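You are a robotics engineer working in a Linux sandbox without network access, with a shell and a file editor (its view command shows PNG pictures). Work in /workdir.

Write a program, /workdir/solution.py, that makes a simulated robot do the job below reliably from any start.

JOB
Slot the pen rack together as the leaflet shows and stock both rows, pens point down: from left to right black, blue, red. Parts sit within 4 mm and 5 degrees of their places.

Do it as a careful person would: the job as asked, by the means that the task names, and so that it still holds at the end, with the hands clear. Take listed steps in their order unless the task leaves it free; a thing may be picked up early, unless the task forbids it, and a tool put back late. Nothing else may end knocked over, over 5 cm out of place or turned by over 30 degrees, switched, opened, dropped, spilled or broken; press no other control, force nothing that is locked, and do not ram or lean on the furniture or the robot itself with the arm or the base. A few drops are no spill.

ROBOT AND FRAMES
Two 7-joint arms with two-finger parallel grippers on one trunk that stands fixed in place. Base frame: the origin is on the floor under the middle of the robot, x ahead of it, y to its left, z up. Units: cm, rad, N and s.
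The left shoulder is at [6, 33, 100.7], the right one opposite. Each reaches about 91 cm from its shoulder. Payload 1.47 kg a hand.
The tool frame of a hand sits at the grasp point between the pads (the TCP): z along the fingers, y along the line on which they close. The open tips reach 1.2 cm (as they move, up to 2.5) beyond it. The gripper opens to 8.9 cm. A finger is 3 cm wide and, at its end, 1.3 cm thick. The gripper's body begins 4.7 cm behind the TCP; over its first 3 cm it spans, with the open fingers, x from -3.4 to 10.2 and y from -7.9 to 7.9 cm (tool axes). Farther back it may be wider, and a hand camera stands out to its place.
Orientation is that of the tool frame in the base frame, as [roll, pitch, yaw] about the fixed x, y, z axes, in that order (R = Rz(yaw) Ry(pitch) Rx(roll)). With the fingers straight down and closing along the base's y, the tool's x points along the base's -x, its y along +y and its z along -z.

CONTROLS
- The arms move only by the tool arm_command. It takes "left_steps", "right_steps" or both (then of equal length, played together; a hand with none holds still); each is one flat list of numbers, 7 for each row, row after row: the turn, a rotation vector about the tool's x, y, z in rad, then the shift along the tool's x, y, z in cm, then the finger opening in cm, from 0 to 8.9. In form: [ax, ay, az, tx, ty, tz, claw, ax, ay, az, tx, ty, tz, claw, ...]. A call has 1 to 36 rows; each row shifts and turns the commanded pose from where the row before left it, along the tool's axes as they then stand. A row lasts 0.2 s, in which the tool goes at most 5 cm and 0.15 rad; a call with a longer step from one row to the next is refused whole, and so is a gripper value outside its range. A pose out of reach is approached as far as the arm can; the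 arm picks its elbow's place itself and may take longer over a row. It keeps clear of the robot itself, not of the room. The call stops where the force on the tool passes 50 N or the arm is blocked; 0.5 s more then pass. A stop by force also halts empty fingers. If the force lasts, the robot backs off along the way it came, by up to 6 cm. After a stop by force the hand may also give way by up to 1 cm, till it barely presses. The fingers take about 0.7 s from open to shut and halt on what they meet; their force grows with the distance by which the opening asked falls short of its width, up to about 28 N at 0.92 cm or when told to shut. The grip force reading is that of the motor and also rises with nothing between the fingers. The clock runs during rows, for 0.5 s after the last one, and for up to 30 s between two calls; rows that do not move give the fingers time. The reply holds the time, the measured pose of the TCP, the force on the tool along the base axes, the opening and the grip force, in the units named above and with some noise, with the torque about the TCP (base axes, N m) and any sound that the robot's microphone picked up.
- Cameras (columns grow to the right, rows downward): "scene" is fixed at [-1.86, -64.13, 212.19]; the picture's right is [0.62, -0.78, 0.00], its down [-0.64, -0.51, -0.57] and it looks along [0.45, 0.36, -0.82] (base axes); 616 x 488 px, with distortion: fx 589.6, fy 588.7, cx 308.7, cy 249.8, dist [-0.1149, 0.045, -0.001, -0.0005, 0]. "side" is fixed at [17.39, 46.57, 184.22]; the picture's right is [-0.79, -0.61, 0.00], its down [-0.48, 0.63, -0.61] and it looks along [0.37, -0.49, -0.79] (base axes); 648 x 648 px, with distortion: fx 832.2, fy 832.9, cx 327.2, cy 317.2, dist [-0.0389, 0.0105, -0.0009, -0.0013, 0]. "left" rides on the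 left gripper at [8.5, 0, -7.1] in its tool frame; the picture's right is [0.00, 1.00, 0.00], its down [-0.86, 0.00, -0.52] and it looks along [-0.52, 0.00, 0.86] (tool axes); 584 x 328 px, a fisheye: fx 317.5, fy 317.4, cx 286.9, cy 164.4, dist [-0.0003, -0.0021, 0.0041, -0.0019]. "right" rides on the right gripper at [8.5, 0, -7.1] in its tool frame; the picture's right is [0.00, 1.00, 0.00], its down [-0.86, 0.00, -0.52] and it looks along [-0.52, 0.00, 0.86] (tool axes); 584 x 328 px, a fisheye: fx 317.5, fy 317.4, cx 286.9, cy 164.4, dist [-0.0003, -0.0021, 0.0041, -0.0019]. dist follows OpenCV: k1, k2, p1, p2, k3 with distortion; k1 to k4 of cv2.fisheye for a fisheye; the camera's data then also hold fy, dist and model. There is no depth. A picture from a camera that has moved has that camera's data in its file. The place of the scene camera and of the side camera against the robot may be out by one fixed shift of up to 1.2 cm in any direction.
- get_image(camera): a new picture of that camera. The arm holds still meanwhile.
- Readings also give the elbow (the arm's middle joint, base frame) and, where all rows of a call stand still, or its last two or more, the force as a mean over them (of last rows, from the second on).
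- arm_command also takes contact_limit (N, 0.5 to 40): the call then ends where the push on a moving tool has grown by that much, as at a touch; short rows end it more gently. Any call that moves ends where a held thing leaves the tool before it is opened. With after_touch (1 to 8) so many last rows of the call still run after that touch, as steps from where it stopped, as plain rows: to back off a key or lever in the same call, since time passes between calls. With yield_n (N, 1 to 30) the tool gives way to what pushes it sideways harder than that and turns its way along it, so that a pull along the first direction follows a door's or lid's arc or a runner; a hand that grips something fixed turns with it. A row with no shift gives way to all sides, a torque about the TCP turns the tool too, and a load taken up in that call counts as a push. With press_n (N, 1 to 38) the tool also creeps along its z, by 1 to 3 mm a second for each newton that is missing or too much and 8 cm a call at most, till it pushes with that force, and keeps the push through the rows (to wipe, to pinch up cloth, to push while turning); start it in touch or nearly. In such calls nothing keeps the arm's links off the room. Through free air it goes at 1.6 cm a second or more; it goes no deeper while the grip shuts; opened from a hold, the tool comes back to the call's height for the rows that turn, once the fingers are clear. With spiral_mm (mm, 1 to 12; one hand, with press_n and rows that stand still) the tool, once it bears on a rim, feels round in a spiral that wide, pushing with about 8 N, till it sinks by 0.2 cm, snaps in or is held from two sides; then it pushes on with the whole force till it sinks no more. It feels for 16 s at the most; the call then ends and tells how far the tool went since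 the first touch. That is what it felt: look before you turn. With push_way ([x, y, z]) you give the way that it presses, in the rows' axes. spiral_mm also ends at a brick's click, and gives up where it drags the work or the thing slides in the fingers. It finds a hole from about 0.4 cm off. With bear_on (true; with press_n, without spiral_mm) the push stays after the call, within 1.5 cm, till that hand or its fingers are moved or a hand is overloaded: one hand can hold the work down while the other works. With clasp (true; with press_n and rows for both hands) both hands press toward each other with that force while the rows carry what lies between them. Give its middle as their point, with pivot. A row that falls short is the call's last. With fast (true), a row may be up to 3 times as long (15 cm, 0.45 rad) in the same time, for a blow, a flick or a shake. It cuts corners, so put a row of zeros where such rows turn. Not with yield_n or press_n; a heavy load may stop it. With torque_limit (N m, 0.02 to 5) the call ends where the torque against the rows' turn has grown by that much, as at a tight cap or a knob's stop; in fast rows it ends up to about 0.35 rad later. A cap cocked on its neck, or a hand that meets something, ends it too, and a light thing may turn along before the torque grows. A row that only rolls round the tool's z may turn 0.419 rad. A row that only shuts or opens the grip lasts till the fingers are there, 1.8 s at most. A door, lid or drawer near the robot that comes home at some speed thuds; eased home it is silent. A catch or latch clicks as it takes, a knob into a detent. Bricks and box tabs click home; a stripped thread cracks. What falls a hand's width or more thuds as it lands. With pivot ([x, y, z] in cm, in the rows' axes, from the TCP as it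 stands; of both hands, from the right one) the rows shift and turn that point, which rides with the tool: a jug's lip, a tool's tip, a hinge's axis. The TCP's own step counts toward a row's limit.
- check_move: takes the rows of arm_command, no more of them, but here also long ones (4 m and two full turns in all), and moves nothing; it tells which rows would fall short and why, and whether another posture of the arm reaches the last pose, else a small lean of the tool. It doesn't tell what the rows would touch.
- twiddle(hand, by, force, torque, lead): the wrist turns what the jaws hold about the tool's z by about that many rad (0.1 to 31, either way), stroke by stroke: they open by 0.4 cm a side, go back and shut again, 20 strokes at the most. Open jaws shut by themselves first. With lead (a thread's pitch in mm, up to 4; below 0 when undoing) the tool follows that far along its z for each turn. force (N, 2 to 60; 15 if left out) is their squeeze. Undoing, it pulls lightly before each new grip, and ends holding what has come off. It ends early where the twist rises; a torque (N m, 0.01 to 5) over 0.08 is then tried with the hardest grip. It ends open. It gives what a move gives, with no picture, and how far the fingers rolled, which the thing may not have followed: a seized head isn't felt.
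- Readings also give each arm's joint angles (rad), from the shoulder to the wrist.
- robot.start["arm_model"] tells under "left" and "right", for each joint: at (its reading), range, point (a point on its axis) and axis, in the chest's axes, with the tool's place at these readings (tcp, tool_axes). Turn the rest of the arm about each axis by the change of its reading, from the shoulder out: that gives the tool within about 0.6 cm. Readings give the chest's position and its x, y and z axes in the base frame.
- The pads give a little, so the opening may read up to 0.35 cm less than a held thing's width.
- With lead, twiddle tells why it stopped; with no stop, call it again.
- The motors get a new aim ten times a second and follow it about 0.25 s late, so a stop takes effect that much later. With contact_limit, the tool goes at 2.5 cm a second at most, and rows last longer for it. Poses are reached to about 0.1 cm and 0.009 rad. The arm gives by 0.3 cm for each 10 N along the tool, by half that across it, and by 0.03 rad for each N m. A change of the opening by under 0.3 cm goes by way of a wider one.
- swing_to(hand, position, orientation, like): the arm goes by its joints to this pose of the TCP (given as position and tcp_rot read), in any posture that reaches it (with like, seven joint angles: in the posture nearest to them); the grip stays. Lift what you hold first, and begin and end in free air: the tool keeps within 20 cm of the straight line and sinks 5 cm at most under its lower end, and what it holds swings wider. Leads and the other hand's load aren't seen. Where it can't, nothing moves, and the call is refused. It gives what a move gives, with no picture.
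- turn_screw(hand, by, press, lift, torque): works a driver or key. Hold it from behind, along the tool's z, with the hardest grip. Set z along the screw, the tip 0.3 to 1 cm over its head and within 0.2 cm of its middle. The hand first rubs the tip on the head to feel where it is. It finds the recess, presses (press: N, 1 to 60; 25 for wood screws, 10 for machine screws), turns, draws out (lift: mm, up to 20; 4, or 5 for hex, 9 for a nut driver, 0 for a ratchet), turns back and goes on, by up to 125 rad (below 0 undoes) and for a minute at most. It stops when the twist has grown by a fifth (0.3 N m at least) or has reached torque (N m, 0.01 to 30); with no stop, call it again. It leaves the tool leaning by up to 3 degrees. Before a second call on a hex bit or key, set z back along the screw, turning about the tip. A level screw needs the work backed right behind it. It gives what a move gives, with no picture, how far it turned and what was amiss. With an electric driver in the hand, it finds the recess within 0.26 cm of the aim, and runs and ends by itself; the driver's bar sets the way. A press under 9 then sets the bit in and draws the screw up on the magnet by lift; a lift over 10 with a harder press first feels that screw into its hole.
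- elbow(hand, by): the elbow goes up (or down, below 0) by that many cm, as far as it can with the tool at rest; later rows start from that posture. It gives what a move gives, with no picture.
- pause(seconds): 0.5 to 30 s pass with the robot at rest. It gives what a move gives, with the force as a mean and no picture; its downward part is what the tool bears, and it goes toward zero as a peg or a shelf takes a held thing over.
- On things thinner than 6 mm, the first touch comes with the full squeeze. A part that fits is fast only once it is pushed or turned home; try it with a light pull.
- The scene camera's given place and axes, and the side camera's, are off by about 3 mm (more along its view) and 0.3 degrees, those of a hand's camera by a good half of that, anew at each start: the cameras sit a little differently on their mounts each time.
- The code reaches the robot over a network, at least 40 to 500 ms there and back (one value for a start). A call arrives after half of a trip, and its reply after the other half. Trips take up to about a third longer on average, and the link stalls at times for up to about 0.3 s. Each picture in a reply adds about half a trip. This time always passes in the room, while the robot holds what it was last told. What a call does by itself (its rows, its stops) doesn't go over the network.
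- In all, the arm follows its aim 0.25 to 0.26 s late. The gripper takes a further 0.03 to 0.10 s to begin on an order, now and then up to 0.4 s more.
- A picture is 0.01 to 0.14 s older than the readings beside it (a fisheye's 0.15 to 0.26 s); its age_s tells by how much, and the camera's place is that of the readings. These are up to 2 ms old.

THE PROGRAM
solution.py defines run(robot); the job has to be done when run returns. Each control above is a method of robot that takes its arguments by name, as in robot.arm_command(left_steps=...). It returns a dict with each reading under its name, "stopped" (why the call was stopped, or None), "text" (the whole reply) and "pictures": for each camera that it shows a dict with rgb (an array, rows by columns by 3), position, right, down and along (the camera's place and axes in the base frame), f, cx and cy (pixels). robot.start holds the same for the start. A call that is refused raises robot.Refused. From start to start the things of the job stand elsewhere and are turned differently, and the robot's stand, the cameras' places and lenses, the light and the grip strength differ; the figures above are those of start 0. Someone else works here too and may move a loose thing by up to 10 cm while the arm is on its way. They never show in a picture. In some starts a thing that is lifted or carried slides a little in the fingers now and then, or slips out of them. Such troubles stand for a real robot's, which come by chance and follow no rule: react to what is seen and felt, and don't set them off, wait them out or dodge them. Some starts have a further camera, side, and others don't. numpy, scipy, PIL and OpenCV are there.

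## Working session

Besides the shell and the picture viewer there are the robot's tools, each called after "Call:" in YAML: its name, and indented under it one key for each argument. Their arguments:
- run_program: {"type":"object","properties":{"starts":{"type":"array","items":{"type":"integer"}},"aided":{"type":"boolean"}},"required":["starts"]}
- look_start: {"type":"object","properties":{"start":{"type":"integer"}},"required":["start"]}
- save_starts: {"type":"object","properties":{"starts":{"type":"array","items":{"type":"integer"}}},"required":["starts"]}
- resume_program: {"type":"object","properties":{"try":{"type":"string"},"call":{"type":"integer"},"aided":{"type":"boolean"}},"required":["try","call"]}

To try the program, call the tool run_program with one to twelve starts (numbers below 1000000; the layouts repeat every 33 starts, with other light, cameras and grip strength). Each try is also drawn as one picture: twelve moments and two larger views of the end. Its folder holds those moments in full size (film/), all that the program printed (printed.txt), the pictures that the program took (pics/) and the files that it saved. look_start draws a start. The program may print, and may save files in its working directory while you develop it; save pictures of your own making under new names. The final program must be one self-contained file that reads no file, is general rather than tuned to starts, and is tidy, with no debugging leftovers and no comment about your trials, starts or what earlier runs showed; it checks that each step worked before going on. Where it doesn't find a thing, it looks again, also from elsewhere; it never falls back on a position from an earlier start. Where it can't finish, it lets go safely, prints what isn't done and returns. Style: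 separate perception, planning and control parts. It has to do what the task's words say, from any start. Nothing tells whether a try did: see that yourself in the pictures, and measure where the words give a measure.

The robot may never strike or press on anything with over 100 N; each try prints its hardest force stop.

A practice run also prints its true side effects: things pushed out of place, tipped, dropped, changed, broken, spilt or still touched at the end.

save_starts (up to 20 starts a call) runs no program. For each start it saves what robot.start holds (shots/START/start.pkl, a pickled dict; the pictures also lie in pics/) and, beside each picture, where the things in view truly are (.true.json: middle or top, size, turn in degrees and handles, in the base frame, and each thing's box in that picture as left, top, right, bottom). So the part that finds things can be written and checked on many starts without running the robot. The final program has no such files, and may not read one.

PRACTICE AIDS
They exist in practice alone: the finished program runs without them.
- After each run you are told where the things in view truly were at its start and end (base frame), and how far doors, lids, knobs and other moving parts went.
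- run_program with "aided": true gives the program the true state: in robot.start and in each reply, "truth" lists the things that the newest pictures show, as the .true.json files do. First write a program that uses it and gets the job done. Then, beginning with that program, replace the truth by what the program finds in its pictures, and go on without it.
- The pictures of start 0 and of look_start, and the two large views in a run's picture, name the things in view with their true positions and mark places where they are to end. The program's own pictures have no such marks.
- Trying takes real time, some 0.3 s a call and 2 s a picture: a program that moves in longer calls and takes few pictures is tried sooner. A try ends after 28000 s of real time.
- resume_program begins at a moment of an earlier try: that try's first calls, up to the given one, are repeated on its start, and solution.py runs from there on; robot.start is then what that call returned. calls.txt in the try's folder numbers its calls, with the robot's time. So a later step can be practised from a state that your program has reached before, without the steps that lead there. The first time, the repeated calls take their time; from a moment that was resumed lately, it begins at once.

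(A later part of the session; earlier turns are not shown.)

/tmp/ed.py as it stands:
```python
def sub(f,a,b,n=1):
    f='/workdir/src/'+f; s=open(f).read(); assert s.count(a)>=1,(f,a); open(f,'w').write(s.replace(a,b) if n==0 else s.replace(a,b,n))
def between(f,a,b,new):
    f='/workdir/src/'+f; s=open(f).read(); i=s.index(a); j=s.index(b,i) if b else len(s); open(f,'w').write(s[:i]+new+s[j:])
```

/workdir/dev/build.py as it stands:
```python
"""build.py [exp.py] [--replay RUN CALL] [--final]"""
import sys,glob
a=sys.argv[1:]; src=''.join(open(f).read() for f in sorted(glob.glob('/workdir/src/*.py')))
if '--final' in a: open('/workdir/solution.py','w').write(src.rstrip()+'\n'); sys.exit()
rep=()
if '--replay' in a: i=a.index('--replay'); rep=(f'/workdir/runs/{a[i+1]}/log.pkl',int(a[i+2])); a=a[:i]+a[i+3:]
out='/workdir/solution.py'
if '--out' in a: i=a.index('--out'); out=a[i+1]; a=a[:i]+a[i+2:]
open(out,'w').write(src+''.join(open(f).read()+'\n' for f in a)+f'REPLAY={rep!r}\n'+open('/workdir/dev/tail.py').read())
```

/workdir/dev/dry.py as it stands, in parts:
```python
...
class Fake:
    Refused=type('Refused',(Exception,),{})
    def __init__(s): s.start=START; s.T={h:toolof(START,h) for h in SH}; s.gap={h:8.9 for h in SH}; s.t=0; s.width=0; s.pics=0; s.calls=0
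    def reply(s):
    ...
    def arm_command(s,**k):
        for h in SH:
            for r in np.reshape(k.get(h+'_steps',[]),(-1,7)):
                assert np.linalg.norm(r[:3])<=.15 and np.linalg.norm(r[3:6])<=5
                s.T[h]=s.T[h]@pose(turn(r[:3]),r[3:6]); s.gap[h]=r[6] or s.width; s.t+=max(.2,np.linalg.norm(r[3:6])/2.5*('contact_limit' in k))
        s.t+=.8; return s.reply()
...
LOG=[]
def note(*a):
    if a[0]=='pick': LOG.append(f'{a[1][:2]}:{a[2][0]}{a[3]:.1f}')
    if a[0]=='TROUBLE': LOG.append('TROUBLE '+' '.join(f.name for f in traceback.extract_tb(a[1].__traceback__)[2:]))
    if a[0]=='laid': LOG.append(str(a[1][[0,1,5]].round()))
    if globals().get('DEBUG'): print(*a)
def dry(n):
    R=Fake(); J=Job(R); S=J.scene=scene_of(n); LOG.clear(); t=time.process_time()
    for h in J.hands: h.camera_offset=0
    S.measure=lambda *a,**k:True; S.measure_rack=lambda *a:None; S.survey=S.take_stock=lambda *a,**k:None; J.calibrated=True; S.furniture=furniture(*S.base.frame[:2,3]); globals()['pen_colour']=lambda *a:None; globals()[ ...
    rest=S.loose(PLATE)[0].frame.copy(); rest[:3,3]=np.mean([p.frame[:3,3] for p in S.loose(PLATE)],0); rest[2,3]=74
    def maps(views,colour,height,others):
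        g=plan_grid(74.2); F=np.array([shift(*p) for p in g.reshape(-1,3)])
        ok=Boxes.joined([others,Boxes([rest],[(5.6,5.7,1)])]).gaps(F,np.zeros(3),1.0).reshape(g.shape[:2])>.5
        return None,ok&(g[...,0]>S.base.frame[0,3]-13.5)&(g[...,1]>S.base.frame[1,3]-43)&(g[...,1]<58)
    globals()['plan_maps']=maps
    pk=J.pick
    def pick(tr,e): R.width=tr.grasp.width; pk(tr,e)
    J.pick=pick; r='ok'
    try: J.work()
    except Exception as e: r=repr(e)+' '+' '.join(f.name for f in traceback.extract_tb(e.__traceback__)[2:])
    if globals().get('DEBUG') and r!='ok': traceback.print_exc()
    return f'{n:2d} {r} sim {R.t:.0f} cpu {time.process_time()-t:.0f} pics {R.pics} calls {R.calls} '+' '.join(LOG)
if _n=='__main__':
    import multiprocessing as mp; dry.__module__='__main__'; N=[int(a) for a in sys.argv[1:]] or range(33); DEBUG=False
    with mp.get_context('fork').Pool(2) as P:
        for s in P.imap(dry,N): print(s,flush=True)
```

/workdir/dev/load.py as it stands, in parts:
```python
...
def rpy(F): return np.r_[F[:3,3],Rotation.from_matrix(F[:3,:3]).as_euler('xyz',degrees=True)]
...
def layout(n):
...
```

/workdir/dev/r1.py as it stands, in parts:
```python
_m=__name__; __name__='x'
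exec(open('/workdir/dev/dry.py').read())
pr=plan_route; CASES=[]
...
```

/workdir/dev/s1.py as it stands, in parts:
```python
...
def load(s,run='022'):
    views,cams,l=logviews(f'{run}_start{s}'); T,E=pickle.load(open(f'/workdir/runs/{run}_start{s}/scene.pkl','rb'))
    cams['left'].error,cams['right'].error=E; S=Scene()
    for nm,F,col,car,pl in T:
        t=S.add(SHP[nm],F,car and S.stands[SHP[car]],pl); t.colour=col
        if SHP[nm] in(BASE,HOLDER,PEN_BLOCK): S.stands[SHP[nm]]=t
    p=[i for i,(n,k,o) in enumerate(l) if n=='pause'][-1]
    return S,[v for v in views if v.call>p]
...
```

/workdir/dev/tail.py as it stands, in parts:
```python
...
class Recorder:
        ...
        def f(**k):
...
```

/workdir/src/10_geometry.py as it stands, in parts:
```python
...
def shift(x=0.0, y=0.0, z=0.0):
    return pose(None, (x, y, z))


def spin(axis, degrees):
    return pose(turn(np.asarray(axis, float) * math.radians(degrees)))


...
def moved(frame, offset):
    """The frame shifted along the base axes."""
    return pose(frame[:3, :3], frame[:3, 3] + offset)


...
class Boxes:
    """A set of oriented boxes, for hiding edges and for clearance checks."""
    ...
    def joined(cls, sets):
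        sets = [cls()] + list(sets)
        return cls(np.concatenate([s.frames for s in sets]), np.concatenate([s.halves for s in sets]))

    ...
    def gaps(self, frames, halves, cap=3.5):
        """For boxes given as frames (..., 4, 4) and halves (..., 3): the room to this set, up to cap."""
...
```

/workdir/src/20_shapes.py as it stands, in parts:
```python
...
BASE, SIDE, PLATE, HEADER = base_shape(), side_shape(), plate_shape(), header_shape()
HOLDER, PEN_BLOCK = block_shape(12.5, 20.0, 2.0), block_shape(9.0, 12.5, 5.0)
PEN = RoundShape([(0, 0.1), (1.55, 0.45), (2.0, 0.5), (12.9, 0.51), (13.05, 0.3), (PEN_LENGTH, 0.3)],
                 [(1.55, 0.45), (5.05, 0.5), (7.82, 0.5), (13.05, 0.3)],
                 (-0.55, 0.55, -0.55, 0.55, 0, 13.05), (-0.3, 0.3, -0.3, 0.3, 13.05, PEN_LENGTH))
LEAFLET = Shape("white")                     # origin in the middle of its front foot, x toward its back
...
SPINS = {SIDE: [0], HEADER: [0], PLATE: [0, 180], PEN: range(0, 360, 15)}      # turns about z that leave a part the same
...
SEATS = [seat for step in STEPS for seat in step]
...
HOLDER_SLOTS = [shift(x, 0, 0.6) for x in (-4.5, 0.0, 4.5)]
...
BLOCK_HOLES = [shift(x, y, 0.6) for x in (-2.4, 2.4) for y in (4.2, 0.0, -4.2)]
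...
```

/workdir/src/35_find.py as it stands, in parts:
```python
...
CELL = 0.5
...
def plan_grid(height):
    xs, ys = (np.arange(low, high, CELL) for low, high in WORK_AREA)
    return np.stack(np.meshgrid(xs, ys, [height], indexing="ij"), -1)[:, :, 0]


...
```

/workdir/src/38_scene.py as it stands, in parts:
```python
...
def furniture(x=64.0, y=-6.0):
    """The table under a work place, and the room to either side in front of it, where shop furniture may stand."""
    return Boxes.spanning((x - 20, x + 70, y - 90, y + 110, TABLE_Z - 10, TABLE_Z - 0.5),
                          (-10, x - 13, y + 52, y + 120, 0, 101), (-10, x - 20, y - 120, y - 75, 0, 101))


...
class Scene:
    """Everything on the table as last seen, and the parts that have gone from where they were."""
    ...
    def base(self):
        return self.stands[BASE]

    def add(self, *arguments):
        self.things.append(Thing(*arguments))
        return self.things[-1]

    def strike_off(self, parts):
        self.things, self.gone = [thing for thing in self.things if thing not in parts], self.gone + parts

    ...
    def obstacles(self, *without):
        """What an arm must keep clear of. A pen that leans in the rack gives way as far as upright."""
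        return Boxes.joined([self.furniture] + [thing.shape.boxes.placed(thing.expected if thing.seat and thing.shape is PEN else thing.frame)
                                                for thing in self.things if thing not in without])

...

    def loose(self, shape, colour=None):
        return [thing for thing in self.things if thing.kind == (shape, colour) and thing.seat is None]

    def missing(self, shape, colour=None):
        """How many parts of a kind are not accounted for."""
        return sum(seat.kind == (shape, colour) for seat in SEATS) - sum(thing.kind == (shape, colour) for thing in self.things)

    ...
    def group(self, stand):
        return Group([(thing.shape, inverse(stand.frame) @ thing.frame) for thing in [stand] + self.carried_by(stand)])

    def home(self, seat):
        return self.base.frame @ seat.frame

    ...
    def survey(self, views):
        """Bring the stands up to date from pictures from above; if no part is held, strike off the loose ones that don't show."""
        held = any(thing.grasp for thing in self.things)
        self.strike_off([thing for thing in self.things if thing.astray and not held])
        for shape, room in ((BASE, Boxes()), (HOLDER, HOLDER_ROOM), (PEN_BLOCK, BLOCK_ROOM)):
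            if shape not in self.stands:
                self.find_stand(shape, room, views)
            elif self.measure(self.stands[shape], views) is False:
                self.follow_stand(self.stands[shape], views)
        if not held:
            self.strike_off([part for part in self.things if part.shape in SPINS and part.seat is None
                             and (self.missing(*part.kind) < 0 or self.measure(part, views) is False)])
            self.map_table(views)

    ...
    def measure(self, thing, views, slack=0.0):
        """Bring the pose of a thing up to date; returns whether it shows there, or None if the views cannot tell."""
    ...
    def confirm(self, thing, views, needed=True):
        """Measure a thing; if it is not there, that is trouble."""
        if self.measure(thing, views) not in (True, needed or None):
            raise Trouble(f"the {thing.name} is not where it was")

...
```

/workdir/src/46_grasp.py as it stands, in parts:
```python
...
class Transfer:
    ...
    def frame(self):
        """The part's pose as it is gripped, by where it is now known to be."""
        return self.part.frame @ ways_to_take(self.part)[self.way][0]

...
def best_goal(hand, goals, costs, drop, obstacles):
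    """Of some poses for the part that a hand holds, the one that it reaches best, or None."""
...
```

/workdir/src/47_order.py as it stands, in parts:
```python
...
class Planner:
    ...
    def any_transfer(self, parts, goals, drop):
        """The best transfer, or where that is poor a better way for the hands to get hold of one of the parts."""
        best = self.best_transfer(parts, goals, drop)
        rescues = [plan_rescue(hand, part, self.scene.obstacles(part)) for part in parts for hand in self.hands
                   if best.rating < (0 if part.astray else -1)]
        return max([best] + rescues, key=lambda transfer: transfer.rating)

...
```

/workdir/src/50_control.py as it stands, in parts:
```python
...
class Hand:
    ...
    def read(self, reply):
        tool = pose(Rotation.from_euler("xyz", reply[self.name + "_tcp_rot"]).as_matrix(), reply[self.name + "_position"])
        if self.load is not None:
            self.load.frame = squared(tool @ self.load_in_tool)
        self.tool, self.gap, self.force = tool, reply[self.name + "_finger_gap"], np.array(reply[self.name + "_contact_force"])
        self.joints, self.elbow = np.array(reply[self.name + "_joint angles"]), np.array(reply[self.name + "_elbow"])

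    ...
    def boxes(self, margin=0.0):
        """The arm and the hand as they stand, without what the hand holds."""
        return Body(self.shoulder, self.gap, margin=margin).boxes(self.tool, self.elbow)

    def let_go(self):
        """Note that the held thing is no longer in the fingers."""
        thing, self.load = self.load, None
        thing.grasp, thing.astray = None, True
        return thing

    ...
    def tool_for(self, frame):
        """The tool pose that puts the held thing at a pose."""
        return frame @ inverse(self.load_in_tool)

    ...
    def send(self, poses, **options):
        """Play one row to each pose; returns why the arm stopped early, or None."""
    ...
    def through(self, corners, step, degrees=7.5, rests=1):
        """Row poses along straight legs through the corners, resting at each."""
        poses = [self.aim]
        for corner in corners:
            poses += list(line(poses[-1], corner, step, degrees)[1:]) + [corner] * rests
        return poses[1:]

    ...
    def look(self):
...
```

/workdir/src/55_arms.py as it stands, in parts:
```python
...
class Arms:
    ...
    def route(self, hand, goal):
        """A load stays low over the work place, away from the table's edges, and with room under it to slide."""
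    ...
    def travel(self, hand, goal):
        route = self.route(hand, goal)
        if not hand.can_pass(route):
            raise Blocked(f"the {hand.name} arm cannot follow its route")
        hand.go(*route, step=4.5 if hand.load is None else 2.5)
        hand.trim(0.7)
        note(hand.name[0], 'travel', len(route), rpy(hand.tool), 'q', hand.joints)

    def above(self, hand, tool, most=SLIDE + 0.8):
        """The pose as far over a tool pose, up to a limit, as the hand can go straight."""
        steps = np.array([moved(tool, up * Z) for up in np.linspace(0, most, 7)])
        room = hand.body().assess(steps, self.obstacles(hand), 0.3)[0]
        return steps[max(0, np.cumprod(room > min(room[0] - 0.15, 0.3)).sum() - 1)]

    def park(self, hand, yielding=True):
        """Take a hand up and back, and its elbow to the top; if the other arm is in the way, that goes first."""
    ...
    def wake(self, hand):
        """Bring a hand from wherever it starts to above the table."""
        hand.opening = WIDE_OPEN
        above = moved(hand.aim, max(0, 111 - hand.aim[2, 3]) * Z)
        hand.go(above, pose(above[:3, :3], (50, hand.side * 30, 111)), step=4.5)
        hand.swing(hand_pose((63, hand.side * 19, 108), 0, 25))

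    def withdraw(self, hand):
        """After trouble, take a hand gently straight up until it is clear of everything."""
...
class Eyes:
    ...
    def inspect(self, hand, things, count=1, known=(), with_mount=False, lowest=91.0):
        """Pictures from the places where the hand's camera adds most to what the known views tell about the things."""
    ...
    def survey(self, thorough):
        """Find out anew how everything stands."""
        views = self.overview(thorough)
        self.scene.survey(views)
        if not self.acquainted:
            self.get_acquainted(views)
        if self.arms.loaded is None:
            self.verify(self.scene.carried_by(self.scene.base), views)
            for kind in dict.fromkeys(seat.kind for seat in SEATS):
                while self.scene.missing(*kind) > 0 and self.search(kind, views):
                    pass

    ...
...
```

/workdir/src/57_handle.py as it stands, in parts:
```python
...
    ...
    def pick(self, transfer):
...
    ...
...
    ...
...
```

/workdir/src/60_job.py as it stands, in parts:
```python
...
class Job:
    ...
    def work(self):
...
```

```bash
        views = [view for hand in self.hands for view in self.look_around([hand], [base], 3, with_mount=True)]
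        errors, fit = [camera.error for camera in cameras], Fit(BASE, base.frame, views, STANDING, self.scene.boxes(base), free=cameras)
        note('calib', rpy(fit.frame), fit.hits, fit.counts, [tw(hand.camera.error) for hand in self.hands])
        if fit.support < CLEARLY_SEEN:
            cameras[0].error, cameras[1].error = errors
            raise Trouble("the base is not where it was")
        self.scene.relocate(base, fit.frame)

    def search(self, kind, views):
        """Look for a missing part from ever more places, adding to the views; a find counts once it has had a close look."""
        suspects, looked_at = [thing for thing in self.scene.gone if thing.kind == kind][-1:], []
        places = [Thing(part.shape, moved(part.frame, (TABLE_Z - part.boxes.lowest) * Z), astray=True) for part in suspects]
        places += list(self.scene.stands.values())
        for _ in range(9):
            part, support = self.scene.seek(*kind, views, suspects)
            examined = part is not None and any(np.linalg.norm(part.middle - thing.middle) < 3.0 for thing in looked_at)
            if examined and support > FOUND:
                self.scene.enter(part, views)
                return True
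            if support > SEEN and not examined:
                suspects.append(part)
                places.insert(0, part)
            if not places:
                break
            looked_at.append(places.pop(0))
            hands = self.hands if looked_at[-1] is self.scene.base else [self.arms.nearest(looked_at[-1])]
            views += self.look_around(hands, looked_at[-1:], 2, views, lowest=94.0)
        return False

    def verify(self, parts, views):
        """Whether parts sit in the rack, from the top down. One that fails a closer look too is struck off, unless it bears others."""
        amiss = []
        for part in sorted(parts, key=lambda part: -SEATS.index(part.seat)):
            if self.scene.is_home(part, views) or self.scene.bears(part):
                continue
            closer = self.look_around(self.hands, [part], lowest=94.0)
            if self.scene.measure_rack(closer) and not self.scene.is_home(part, closer):
                amiss.append(part.seat)
                part.dislodge()
                self.scene.strike_off([part])
        return amiss


EOF
cat > src/57_handle.py <<'EOF'
# ======================================================================
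# Control: taking, passing and putting down
# ======================================================================

class Handling:
    """Grips parts and lets go of them."""

    def __init__(self, eyes):
        self.eyes, self.arms, self.scene = eyes, eyes.arms, eyes.scene

    def reach_for(self, transfer, known=()):
        """Bring the open fingers before a part, looking on the way; returns how far off they stand."""
        hand, part = transfer.hand, transfer.part
        views = [*known, *self.eyes.inspect(hand, [part], 1 if part.on_table or part.carrier else 2, known)]
        self.scene.confirm_loose(part, views)
        hand.grip(transfer.grasp.opening)
        far = RISE[part.shape] + 1.5 * (part.shape is SIDE and part.carrier is not None)
        self.arms.travel(hand, moved(transfer.tool, far * transfer.approach))
        self.scene.confirm_loose(part, views + [hand.look()])
        return far

    def close_on(self, transfer, far):
        """Feel the way in and shut the fingers; if they don't get the part, they go back out."""
        hand, grasp, goal, approach = transfer.hand, transfer.grasp, transfer.tool, transfer.approach
        fine = grasp.opening - grasp.width < 0.8
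        hand.settle(moved(goal, (0.8 if fine else far) * approach), rounds=3 if fine else 1)
        touched = hand.feel(moved(goal, 0.5 * approach), step=0.45) if grasp.deeper and not fine else False
        touched = touched or hand.feel(moved(goal, -grasp.deeper * approach), step=0.1 if fine or grasp.deeper else 0.45)
        note('at', tw(inverse(goal) @ hand.tool), touched)
        inside = (hand.tool - goal)[:3, 3] @ approach < (0.25 if fine or grasp.deeper else 0.5)
        if inside and touched and grasp.deeper:           # the tips reach further as they close
            hand.go(moved(hand.aim, (0.15 + max(0.0, fingertip(grasp.width) - fingertip(grasp.opening))) * approach), step=0.2)
        if inside:
            hand.grip(0.0)
            note('gripped', hand.gap, hand.force, tw(inverse(goal) @ hand.tool))
            if abs(hand.gap - grasp.width) <= 0.3:
                return
            hand.grip(grasp.opening)
        hand.feel(moved(goal, far * approach), limit=8.0, step=0.3)
        raise Trouble(f"the fingers {'did not close on' if inside else 'met something on the way to'} the {transfer.part.name}")

    def grip(self, transfer, known=()):
        """Get a part between the fingers; a grasp that fails is less likely to be chosen again."""
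        note('pick', transfer.part.name, transfer.hand.name, round(transfer.rating, 2), rpy(transfer.grasp.tool), transfer.grasp.width, transfer.grasp.regular, transfer.lift)
        try:
            self.close_on(transfer, self.reach_for(transfer, known))
        except Trouble:
            transfer.hand.failures.append(transfer.tool)
            raise

    def pick(self, transfer):
        """Take a part from where it stands or lies."""
        hand, part, astray = transfer.hand, transfer.part, transfer.part.astray
        self.arms.park(hand.other)
        if abs(hand.joints[2]) > 0.6:
            self.arms.park(hand)
        self.grip(transfer)
        lifted = moved(hand.aim, RISE[part.shape] * transfer.approach if transfer.lift is None else transfer.lift)
        hand.take_hold(part, transfer.grasp, transfer.frame)
        if astray and hand.feel(lifted, limit=10.0, step=0.3):
            hand.failures.append(hand.tool)
            self.release(hand)
            raise Trouble(f"the {part.name} does not come free")
        hand.go(lifted, self.arms.above(hand, lifted), step=0.8)
        if part.shape is not PEN:
            self.scene.measure(part, [hand.look()])

    def release(self, hand):
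        """Open the fingers and take them back the way they came."""
        grasp, part = hand.load.grasp, hand.let_go()
        way = part.frame[:3, :3] @ grasp.approach
        hand.grip(grasp.opening)
        hand.go(moved(hand.aim, 0.8 * way), step=0.2)
        hand.go(moved(hand.aim, (2.0 if part.shape is PLATE else 4.0) * way), step=1.0)

    def hand_over(self, giver, goals, drop):
        """Pass the held part to the other hand, with a view to its goals."""
        taker, part, old = giver.other, giver.load, giver.load.grasp
        self.arms.park(taker)
        tool, transfer = plan_handover(giver, goals, drop, self.scene.obstacles(part), self.scene.risk_at)
        note('HANDOVER', part.name, giver.name, rpy(tool))
        self.arms.travel(giver, tool)
        giver.berth = taker.berth = 0.3
        try:
            self.grip(transfer, [giver.look()])
            way, frame = part.frame[:3, :3] @ old.approach, transfer.frame
            taker.take_hold(giver.let_go(), transfer.grasp, frame)
            taker.errand = giver.errand
            giver.grip(old.opening)
            giver.go(moved(giver.aim, 0.8 * way), step=0.2)
            giver.go(moved(giver.aim, (RISE[part.shape] - 0.8) * way), step=0.8)
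            self.arms.park(giver)
        finally:
            giver.berth = taker.berth = BERTH
        if part.shape is not PEN:
            self.scene.measure(part, [taker.look()])

    def lay_down(self, hand, goal):
        """Put the held plate level on the table."""
        plate = hand.load
        self.arms.travel(hand, self.arms.above(hand, hand.tool_for(moved(goal, RISE[PLATE] * Z))))
        self.scene.confirm(plate, [hand.look()])
        hand.feel(hand.tool_for(moved(goal, 0.7 * Z)), step=0.45)
        hand.feel(hand.tool_for(moved(goal, -0.3 * Z)), step=0.12)
        note('laid', rpy(plate.frame))
        if plate.frame[2, 3] - goal[2, 3] > 0.4:
            raise Trouble("the plate met something on its way to the table")
        plate.frame = upright(plate.frame, TABLE_Z + SHEET / 2)
        self.release(hand)
        plate.astray = False
        self.scene.confirm(plate, [hand.look()], needed=False)

    def set_aside(self, hand):
        """Lower whatever a hand holds till it touches the table, and let go of it."""
        self.arms.park(hand.other)
        tool = plan_rest(hand, self.scene.bare_places(), self.scene.obstacles(hand.load))
        self.arms.travel(hand, moved(tool, 3.0 * Z))
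        hand.feel(moved(tool, -1.0 * Z), step=0.2)
        self.release(hand)


# ======================================================================
# Control: putting a part in
# ======================================================================

# Where to try in turn against an opening as seen, in cm along the base's x and y.
PROBES = [(0, 0), (0, 0), (0, 0.05), (0, -0.05), (0.06, 0), (0, 0.1), (0, -0.1), (-0.06, 0), (0, 0.15), (0, -0.15),
          (0.12, 0.04), (-0.12, -0.04), (0, 0.2), (0, -0.2)]
POISED, CAUGHT, ENGAGED = -0.27, 0.35, 0.6   # depths of an end that is just over its opening, just in it and safely in it


class Insertion:
    """One hand lowers its part from over a seat into it while the other looks on.

    The ends go in one after the other, the nearer one first, which tilts the wrist toward the shoulder.
    """

    def __init__(self, eyes, hand, seat):
        self.eyes, self.scene, self.hand, self.part, self.seat, self.seen_from = eyes, eyes.scene, hand, hand.load, seat, []
        self.place = aligned(seat.shape, seat.frame, inverse(self.scene.base.frame) @ self.part.frame)
        self.order = np.argsort(np.linalg.norm(self.scene.mouths(seat) - hand.shoulder, axis=1))
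        self.ends = apply(inverse(self.place) @ seat.frame, seat.ends)[self.order]

    @property
    def home(self):
        return self.scene.base.frame @ self.place

    @property
    def mouths(self):
        return self.scene.mouths(self.seat)[self.order]

    def watch(self, anew, needed=False):
        """Measure the part and the rack with both cameras; the free hand finds a new place if asked, or if they don't show."""
        rack = [self.scene.part_in(guide) for guide in self.seat.guides if guide] or [self.scene.base]
        for move in (anew, True, True):
            own = [self.hand.look()]
            if move:
                self.seen_from += self.eyes.inspect(self.hand.other, [self.part] + rack, 1, own + self.seen_from, lowest=82.0)
            views = own + [self.seen_from[-1] if move else self.hand.other.look()]
            if self.scene.measure_rack(views) and self.scene.measure(self.part, views) in (True, needed or None):
                return
        raise Trouble(f"the {self.part.name} and the rack do not show as they should")

    def peck(self, depths, lead, probe):
        """Try to get the leading end into its opening."""
        hand, seat, targets, order = self.hand, self.seat, self.mouths, np.arange(len(self.ends))
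        inward = (0.4, -0.04)[lead] * (seat.shape is SIDE) * unit(targets[-1] - targets[0])      # short of the groove's end
        targets[lead:] += self.scene.base.frame[:3, :2] @ PROBES[probe] + inward
        start = np.where(order < lead, np.minimum(depths, ENGAGED), max(seat.entry - seat.clear, min(depths[lead], 0)) + POISED)
        start = start + (order > lead) * (POISED - ENGAGED)
        finish = np.where(order > lead, POISED, ENGAGED)
        above, inside = (hand.tool_for(line_up(self.home, self.ends, targets - np.outer(each, Z), lead)) for each in (start, finish))
        if probe:
            hand.trim(0.25)
        hand.settle(*[moved(hand.aim, 0.15 * Z)] * (probe > 0), above, rounds=1 if probe or lead else 3)
        hand.feel(inside, limit=2.0, step=0.25 if seat.shape is PEN else 0.07)
        note('peck', lead, probe, (apply(self.part.frame, self.ends) - self.mouths).dot(self.scene.base.frame[:3, :3]).ravel(), hand.force)

    def push_home(self, limit):
        hand, home = self.hand, self.home
        if self.part.frame[2, 3] - home[2, 3] > 0.6:
            hand.feel(hand.tool_for(moved(home, 0.4 * Z)), limit=limit, step=0.3 if self.seat.shape is PEN else 0.15)
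        hand.feel(hand.tool_for(moved(home, -0.4 * Z)), limit=limit, step=0.1)
        note('home', limit, tw(inverse(home) @ self.part.frame), hand.force)

    def lower(self):
        """Look before each move, and end when the part has been pushed home."""
        probes, limits = [0] * len(self.ends), [3.0, 5.0, 8.0, 12.0]
        for attempt in range(30):
            self.watch(anew=attempt % 7 == 6)
            depths = (self.mouths - apply(self.part.frame, self.ends))[:, 2]
            lead = int((depths < CAUGHT).argmax())
            note('depths', depths)
            if depths.min() > self.seat.entry - 0.3 and len(limits) < 4:
                return
            if depths.min() >= CAUGHT and limits:
                self.push_home(limits.pop(0))
            elif depths.min() < CAUGHT and probes[lead] < len(PROBES):
                self.peck(depths, lead, probes[lead])
                probes[lead] += 1
            else:
                break
        raise Trouble(f"the {self.seat.name} does not go in")

    def carry_out(self):
        hand = self.hand
        hand.reserved = hand.boxes(0.5).swept((self.home - self.part.frame)[2, 3] * Z).grown(0.5)
        try:
            self.watch(anew=True, needed=True)
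            hover = hand.tool_for(moved(self.home, self.seat.hover * Z))
            hand.go(moved(hover, max(0.0, hand.aim[2, 3] - hover[2, 3]) * Z), hover, step=1.0)
            self.lower()
        finally:
            hand.reserved = Boxes()


EOF
cat > src/60_job.py <<'EOF'
# ======================================================================
# The job
# ======================================================================

PATIENCE = 7                                 # setbacks in a row, with no further part in place, before giving up
MOST_PASSES = 4                              # of a part between the hands in one go


class Job:
    def __init__(self, robot):
        self.scene = Scene()
        self.arms = Arms(robot, self.scene)
        self.eyes, self.planner = Eyes(self.arms), Planner(self.scene, self.arms.hands)
        self.handling = Handling(self.eyes)
        self.setbacks = self.most_seated = 0

    def fetch(self):
        transfer, transfer.hand.errand = self.planner.next_transfer()
        self.handling.pick(transfer)

    def deliver(self, regrasp=False):
        """Take the held part to where it should go; it changes hands till one has a grasp that will do."""
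        for passes in range(MOST_PASSES + 1):
            hand = self.arms.loaded
            part, seat = hand.load, hand.errand
            goals, costs, drop = self.planner.destination(part, seat)
            suitable = part.grasp.regular and (passes or not regrasp)
            goal = best_goal(hand, goals, costs, drop, self.scene.obstacles(part)) if suitable else None
            if goal is not None:
                self.arms.park(hand.other)
                return self.handling.lay_down(hand, goal) if seat is None else self.fill(hand, seat, goal)
            if passes < MOST_PASSES:
                self.handling.hand_over(hand, goals, drop)
        raise Trouble(f"no hand gets a good grasp of the {part.name}")

    def fill(self, hand, seat, goal):
        """Put the held part into its seat, let go, and see that it sits."""
        part = hand.load
        try:
            self.arms.travel(hand, self.arms.above(hand, hand.tool_for(moved(goal, seat.hover * Z))))
            Insertion(self.eyes, hand, seat).carry_out()
        except Trouble:
            hand.failures.append(goal @ part.grasp.tool if part.grasp else hand.tool)
            raise
        self.handling.release(hand)
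        part.lodge(self.scene.base, seat.frame, seat)
        note('SEATED', seat.name)
        self.check([part], [each.look() for each in self.arms.hands])
        seated = len(self.scene.carried_by(self.scene.base))
        if seated > self.most_seated:
            self.most_seated, self.setbacks, hand.failures, hand.other.failures = seated, 0, [], []

    def check(self, parts, views):
        self.scene.measure_rack(views)
        for seat in self.eyes.verify(parts, views):
            raise Trouble(f"the {seat.name} does not sit in its place")

    def build(self):
        """Go on from the present state to the end, and look the rack over from both sides."""
        if self.arms.loaded is not None:
            self.deliver(regrasp=self.setbacks in (3, 5))
        while self.scene.open_seats():
            self.fetch()
            self.deliver()
        parts = self.scene.carried_by(self.scene.base)
        note('AUDIT')
        self.check(parts, self.eyes.look_around(self.arms.hands, parts))

    def finish(self):
        """Let go of whatever is held, take the hands away, and tell what isn't done."""
        for hand in sorted(self.arms.hands, key=lambda hand: hand.load is None):
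            with contextlib.suppress(Trouble):
                self.arms.withdraw(hand)
                if hand.load is not None:
                    self.handling.set_aside(hand)
                self.arms.park(hand)
        parts = {seat: self.scene.part_in(seat) for seat in SEATS}
        undone = [seat.name for seat, part in parts.items() if part is None or not sits(seat.shape, part.frame, self.scene.home(seat))]
        print(f"Not in place: {', '.join(undone)}." if undone else "The rack is put together and stocked.")

    def work(self):
        for hand in self.arms.hands:
            with contextlib.suppress(Trouble):
                self.arms.wake(hand)
        while self.setbacks < PATIENCE:
            try:
                for hand in self.arms.hands:
                    self.arms.withdraw(hand)
                self.eyes.survey(thorough=self.setbacks > 1)
                self.build()
                break
            except Trouble as trouble:
                note('TROUBLE', trouble)
                print(f"Trouble: {trouble}.")
                self.setbacks += 1
        self.finish()


def run(robot):
    Job(robot).work()
EOF
python3 - <<'EOF'
exec(open('/tmp/ed.py').read())
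sub('60_job.py','''        transfer, transfer.hand.errand = self.planner.next_transfer()
''','''        transfer, seat = self.planner.next_transfer()
        transfer.hand.errand = seat
''')
sub('50_control.py','''        self.berth = 2.0                     # how far the other arm keeps off
''','''        self.berth, self.pictures = BERTH, 0
''')
sub('50_control.py','''# from the chest
''','''# from the chest
BERTH = 2.0                                  # how far the arms keep off each other, unless they pass a part
''')
sub('50_control.py','''        picture = self.robot.get_image(camera=self.name)["pictures"][self.name]
''','''        picture, self.pictures = self.robot.get_image(camera=self.name)["pictures"][self.name], self.pictures + 1
''')
EOF
python3 -c "exec(open('/workdir/dev/load.py').read()); print('ok')"
```

```text
ok
```

```bash
cd /workdir; python3 - <<'EOF'
exec(open('/tmp/ed.py').read())
sub('60_job.py','''        part = hand.load
        try:
            self.arms.travel(hand, self.arms.above(hand, hand.tool_for(moved(goal, seat.hover * Z))))
            Insertion(self.eyes, hand, seat).carry_out()
        except Trouble:
            hand.failures.append(goal @ part.grasp.tool if part.grasp else hand.tool)
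            raise
''','''        part, tool = hand.load, hand.tool_for(goal)
        try:
            self.arms.travel(hand, self.arms.above(hand, moved(tool, seat.hover * Z)))
            Insertion(self.eyes, hand, seat).carry_out()
        except Trouble:
            hand.failures += [tool] * (hand.load is not None)
            raise
''')
sub('38_scene.py','''            self.strike_off([part for part in self.things if part.shape in SPINS and part.seat is None
                             and (self.missing(*part.kind) < 0 or self.measure(part, views) is False)])
''','''            self.strike_off([part for part in self.loose() if self.measure(part, views) is False])
''')
sub('38_scene.py','''    def loose(self, shape, colour=None):
        return [thing for thing in self.things if thing.kind == (shape, colour) and thing.seat is None]
''','''    def loose(self, shape=None, colour=None):
        """The parts of a kind, or of all kinds, that are not in the rack."""
        return [thing for thing in self.things if thing.seat is None and (thing.kind == (shape, colour) if shape else thing.shape in SPINS)]
''')
sub('55_arms.py','''            for kind in dict.fromkeys(''','''            self.scene.strike_off([part for part in self.scene.loose() if self.scene.missing(*part.kind) < 0])      # of a wrong colour
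            for kind in dict.fromkeys(''')
EOF
cat > dev/p1.py <<'EOF'
exec(open('/workdir/dev/load.py').read())
B=pickle.load(open('/workdir/v/bases.pkl','rb'))
def scene_of(n,S=None):
    L,T=layout(n); S=S or Scene()
    b=L['base'][0] if L['base'] else shift(61+5*round((B[n][0][0,3]-61)/5),2+5*round((B[n][0][1,3]-2)/5),74)
    S.stands[BASE]=S.add(BASE,b)
    hd=L['header']; ho=S.stands[HOLDER]=S.add(HOLDER,hd@shift(-4.85,0,-.6))
    S.add(HEADER,ho.frame@HOLDER_SLOTS[2]@spin(Y,3),ho,HOLDER_SLOTS[2])
    for s,a in zip(HOLDER_SLOTS,(90,-90)): S.add(SIDE,ho.frame@s@spin(Z,a),ho,s@spin(Z,a))
    P=np.array([p[:3,3] for p in L['pens']]); c=P.mean(0)
    if L['block']: bl=L['block'][0]
    else: bl=min((shift(c[0],c[1],74)@spin(Z,a) for a in range(-89,90)),key=lambda F:sum(np.linalg.norm(np.array([(F@h)[:3,3] for h in BLOCK_HOLES])-p,axis=1).min() for p in P))
    bk=S.stands[PEN_BLOCK]=S.add(PEN_BLOCK,bl)
    for h,c in zip(BLOCK_HOLES,'red black blue blue red black'.split()): S.add(PEN,bl@h,bk,h).colour=c
    for p in L['plates']: S.add(PLATE,p)
    S.add(LEAFLET,B[n][1])
    return S
EOF
python3 - <<'EOF'
s=open('/workdir/dev/dry.py').read()
i=s.index('LOG=[]')
s=s[:i].replace("s.gap[h]=r[6] or s.width","s.gap[h]=r[6] or s.width[h]").replace("s.width=0","s.width={}")+'''LOG=[]
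def note(*a):
    if a[0]=='pick': LOG.append(f'{a[1][:2]}:{a[2][0]}{a[3]:.1f}'+'*'*(not a[6]))
    if a[0]=='HANDOVER': LOG.append('>')
    if a[0]=='TROUBLE': LOG.append('TROUBLE '+str(a[1])[:50]+' @'+' '.join(f.name for f in traceback.extract_tb(a[1].__traceback__)[2:]))
    if a[0]=='laid': LOG.append(str(a[1][[0,1,5]].round()))
    if globals().get('DEBUG'): _print(*a)
_print=print
def setup(n):
    R=Fake(); J=Job(R); S=scene_of(n,J.scene); LOG.clear()
    for h in J.arms.hands: h.camera_offset=0
    S.measure=lambda *a,**k:True; S.measure_rack=lambda *a:True; S.survey=lambda *a,**k:None; J.eyes.acquainted=True; S.furniture=furniture(*S.base.frame[:2,3]); globals()['pen_colour']=lambda *a:None; globals()['PATIENCE']=3
    rest=S.loose(PLATE)[0].frame.copy(); rest[:3,3]=np.mean([p.frame[:3,3] for p in S.loose(PLATE)],0); rest[2,3]=74
    g=plan_grid(74.2); table=(g[...,0]>S.base.frame[0,3]-13.5)&(g[...,1]>S.base.frame[1,3]-43)&(g[...,1]<58); S.inland=CELL*distance_transform_edt(table)
    def maps(views,colour,height,others):
        F=np.array([shift(*p) for p in g.reshape(-1,3)])
        return None,(Boxes.joined([others,Boxes([rest],[(5.6,5.7,1)])]).gaps(F,np.zeros(3),1.0).reshape(g.shape[:2])>.5)&table
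    globals()['plan_maps']=maps
    gr=J.handling.grip
    def grip(tr,*a): R.width[tr.hand.name]=tr.grasp.width; gr(tr,*a)
    J.handling.grip=grip; globals()['print']=lambda *a,**k:LOG.append(a[0]) if a[0].startswith('Not') else None
    return R,J,S
def dry(n):
    R,J,S=setup(n); t=time.process_time(); r='ok'
    try: J.work()
    except Exception as e: r=repr(e)+' '+' '.join(f'{f.name}:{f.lineno}' for f in traceback.extract_tb(e.__traceback__)[2:])
    return f'{n:2d} {r} sim {R.t:.0f} cpu {time.process_time()-t:.0f} pics {R.pics} calls {R.calls} '+' '.join(LOG)
if _n=='__main__':
    import multiprocessing as mp; dry.__module__='__main__'; N=[int(a) for a in sys.argv[1:]] or range(33); DEBUG=False
    with mp.get_context('fork').Pool(2) as P:
        for s in P.imap(dry,N): _print(s,flush=True)
'''
open('/workdir/dev/dry.py','w').write(s)
EOF
export OMP_NUM_THREADS=1; time python3 dev/dry.py 4 6 11 21
```

```text
 4 ok sim 339 cpu 145 pics 80 calls 133 ho:l0.1 [64. 52. 80.] ho:r0.6 [ 82. -18.  60.] si:l1.0 TROUBLE the right side panel does not sit in its place @deliver fill check si:l-0.1 TROUBLE the right side panel does not sit in its place @deliver fill check TROUBLE no part for the left side panel is to be seen with @fetch next_transfer Not in place: left side panel, right side panel, front hole plate, back hole plate, header, black pen of the back row, blue pen of the back row, red pen of the back row, black pen of the front row, blue pen of the front row, red pen of the front row.
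 6 ok sim 337 cpu 151 pics 82 calls 132 ho:l0.1 [ 57. -21.  -0.] ho:l0.5 [ 84.  19. -20.] si:l0.9 TROUBLE the left side panel does not sit in its place @deliver fill check si:l-0.1 TROUBLE the right side panel does not sit in its place @deliver fill check TROUBLE no part for the left side panel is to be seen with @fetch next_transfer Not in place: left side panel, right side panel, front hole plate, back hole plate, header, black pen of the back row, blue pen of the back row, red pen of the back row, black pen of the front row, blue pen of the front row, red pen of the front row.
11 ok sim 280 cpu 141 pics 72 calls 105 si:l-0.1 TROUBLE the right side panel does not sit in its place @deliver fill check si:l-0.9 TROUBLE the right side panel does not sit in its place @deliver fill check TROUBLE no part for the left side panel is to be seen with @fetch next_transfer Not in place: left side panel, right side panel, front hole plate, back hole plate, header, black pen of the back row, blue pen of the back row, red pen of the back row, black pen of the front row, blue pen of the front row, red pen of the front row.
21 ok sim 351 cpu 163 pics 81 calls 126 ho:r0.4 [ 64. -36.  60.] si:l0.7 TROUBLE the right side panel does not sit in its place @deliver fill check si:l-0.6 TROUBLE the right side panel does not sit in its place @deliver fill check TROUBLE no part for the left side panel is to be seen with @fetch next_transfer Not in place: left side panel, right side panel, front hole plate, back hole plate, header, black pen of the back row, blue pen of the back row, red pen of the back row, black pen of the front row, blue pen of the front row, red pen of the front row./workdir/src/36_strays.py:62: RuntimeWarning: overflow encountered in square
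  images[kind] = np.exp(-0.5 * (cv2.distanceTransform((edges == 0).astype(np.uint8), cv2.DIST_L2, 3) / 3.0) ** 2)

real	5m22.103s
user	7m51.972s
sys	2m9.425s
```

```bash
cd /workdir; python3 - <<'EOF'
exec(open('/tmp/ed.py').read())
sub('36_strays.py','''            images[kind] = np.exp(-0.5 * (cv2.distanceTransform((edges == 0).astype(np.uint8), cv2.DIST_L2, 3) / 3.0) ** 2)
''','''            pixels_off = np.minimum(cv2.distanceTransform((edges == 0).astype(np.uint8), cv2.DIST_L2, 3), 20.0)
            images[kind] = np.exp(-0.5 * (pixels_off / 3.0) ** 2)
''')
s=open('/workdir/dev/dry.py').read()
s=s.replace("    gr=J.handling.grip\n","    def home(part,v): part.frame=part.expected; return True\n    S.is_home=home; J.eyes.search=lambda *a:False\n    gr=J.handling.grip\n")
open('/workdir/dev/dry.py','w').write(s)
EOF
export OMP_NUM_THREADS=1; time python3 dev/dry.py 4 6 11 21
```

```text
 4 ok sim 727 cpu 45 pics 165 calls 282 ho:l0.1 [64. 52. 80.] ho:r0.6 [ 82. -18.  60.] si:l1.0 si:l0.2 ho:r1.1 ho:l1.0 he:l1.2 pe:r1.0 pe:r0.7 pe:l0.6 pe:r1.2 pe:r1.1 pe:l1.2
 6 ok sim 708 cpu 42 pics 165 calls 279 ho:l0.1 [ 57. -21.  -0.] ho:l0.5 [ 84.  19. -20.] si:l0.9 si:l-0.1 ho:l1.1 ho:l1.1 he:l1.1 pe:r1.0 pe:r0.7 pe:r0.6 pe:r0.9 pe:l0.8 pe:r1.3
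11 ok sim 642 cpu 36 pics 155 calls 250 si:l-0.1 si:l-0.1 ho:r0.9 ho:r0.2 he:l0.2 pe:r0.8 pe:r0.6 pe:l0.7 pe:r0.7 pe:r1.0 pe:r1.2
21 ok sim 680 cpu 38 pics 160 calls 265 ho:r0.4 [ 64. -36.  60.] si:l0.7 si:l-0.1 ho:r1.0 ho:r0.8 he:r0.8 pe:r0.8 pe:r0.7 pe:l0.5 pe:r0.9 pe:r1.0 pe:r1.2
real	1m25.551s
user	2m36.051s
sys	0m6.918s
```

```bash
cd /workdir; cat > dev/e_rescue.py <<'EOF'

KINDS=[0,5,4,1,6,2,0,7,4,1,5,3]
def inject(J,hand,goal,seat,rnd):
    P=hand.through(J.arms.route(hand,J.arms.above(hand,hand.tool_for(moved(goal,seat.hover*Z)))),2.5)
    k=rnd.randrange(1,len(P)); w=hand.load.grasp.width
    hand.send(P[:k]); part=hand.let_go(); hand.opening=w+1.2; hand.send([P[k],P[k],P[k],P[k]])
    note('DROP',part.name,part.colour,k,len(P),rpy(part.frame),'lowest',round(part.boxes.lowest,1))
def main_run(robot):
    import random,re
    J=Job(robot); S=J.scene; seed=int(abs(robot.start['left_position'][0])*1000+abs(robot.start['right_position'][1])*77777); rnd=random.Random(seed)
    m=re.search(r'start(\d+)',os.getcwd()); note('cwd',os.getcwd())
    seat=SEATS[KINDS[(int(m.group(1)) if m else seed)%12]]; print('testing',seat.name)
    for h in J.arms.hands: J.arms.wake(h)
    drops=fails=0
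    while fails<4:
        try:
            for h in J.arms.hands: J.arms.withdraw(h)
            J.eyes.survey(fails>1)
            if J.arms.loaded is None:
                parts=S.loose(*seat.kind); odd=[p for p in parts if p.astray]
                if S.missing(*seat.kind): print('not found'); note('NOTFOUND'); break
                if drops>=2 and not odd: break
                tr=J.planner.any_transfer(odd or parts,[S.home(seat)],seat.hover)
                if tr.rating==-np.inf: print('no grasp',rpy(tr.part.frame)); note('NOGRASP'); break
                tr.hand.errand=seat; J.handling.pick(tr)
            for passes in range(5):
                hand=J.arms.loaded
                goal=best_goal(hand,[S.home(seat)],[0.],seat.hover,S.obstacles(hand.load)) if hand.load.grasp.regular else None
                if goal is not None: break
                J.handling.hand_over(hand,[S.home(seat)],seat.hover)
            else: print('passes'); break
            if drops:
                J.arms.park(hand.other); S.confirm(hand.load,[hand.look()]+J.eyes.inspect(hand.other,[hand.load],1,lowest=84)); print('recovered',passes,'passes',fails,'fails'); note('RECOVERED'); fails=0
            if drops>=2: break
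            J.arms.park(hand.other); inject(J,hand,goal,seat,rnd); drops+=1
        except Trouble as e: note('TROUBLE',e); print('T:',e); fails+=1
EOF
python3 dev/build.py dev/e_rescue.py
```

```text
(no output)
```

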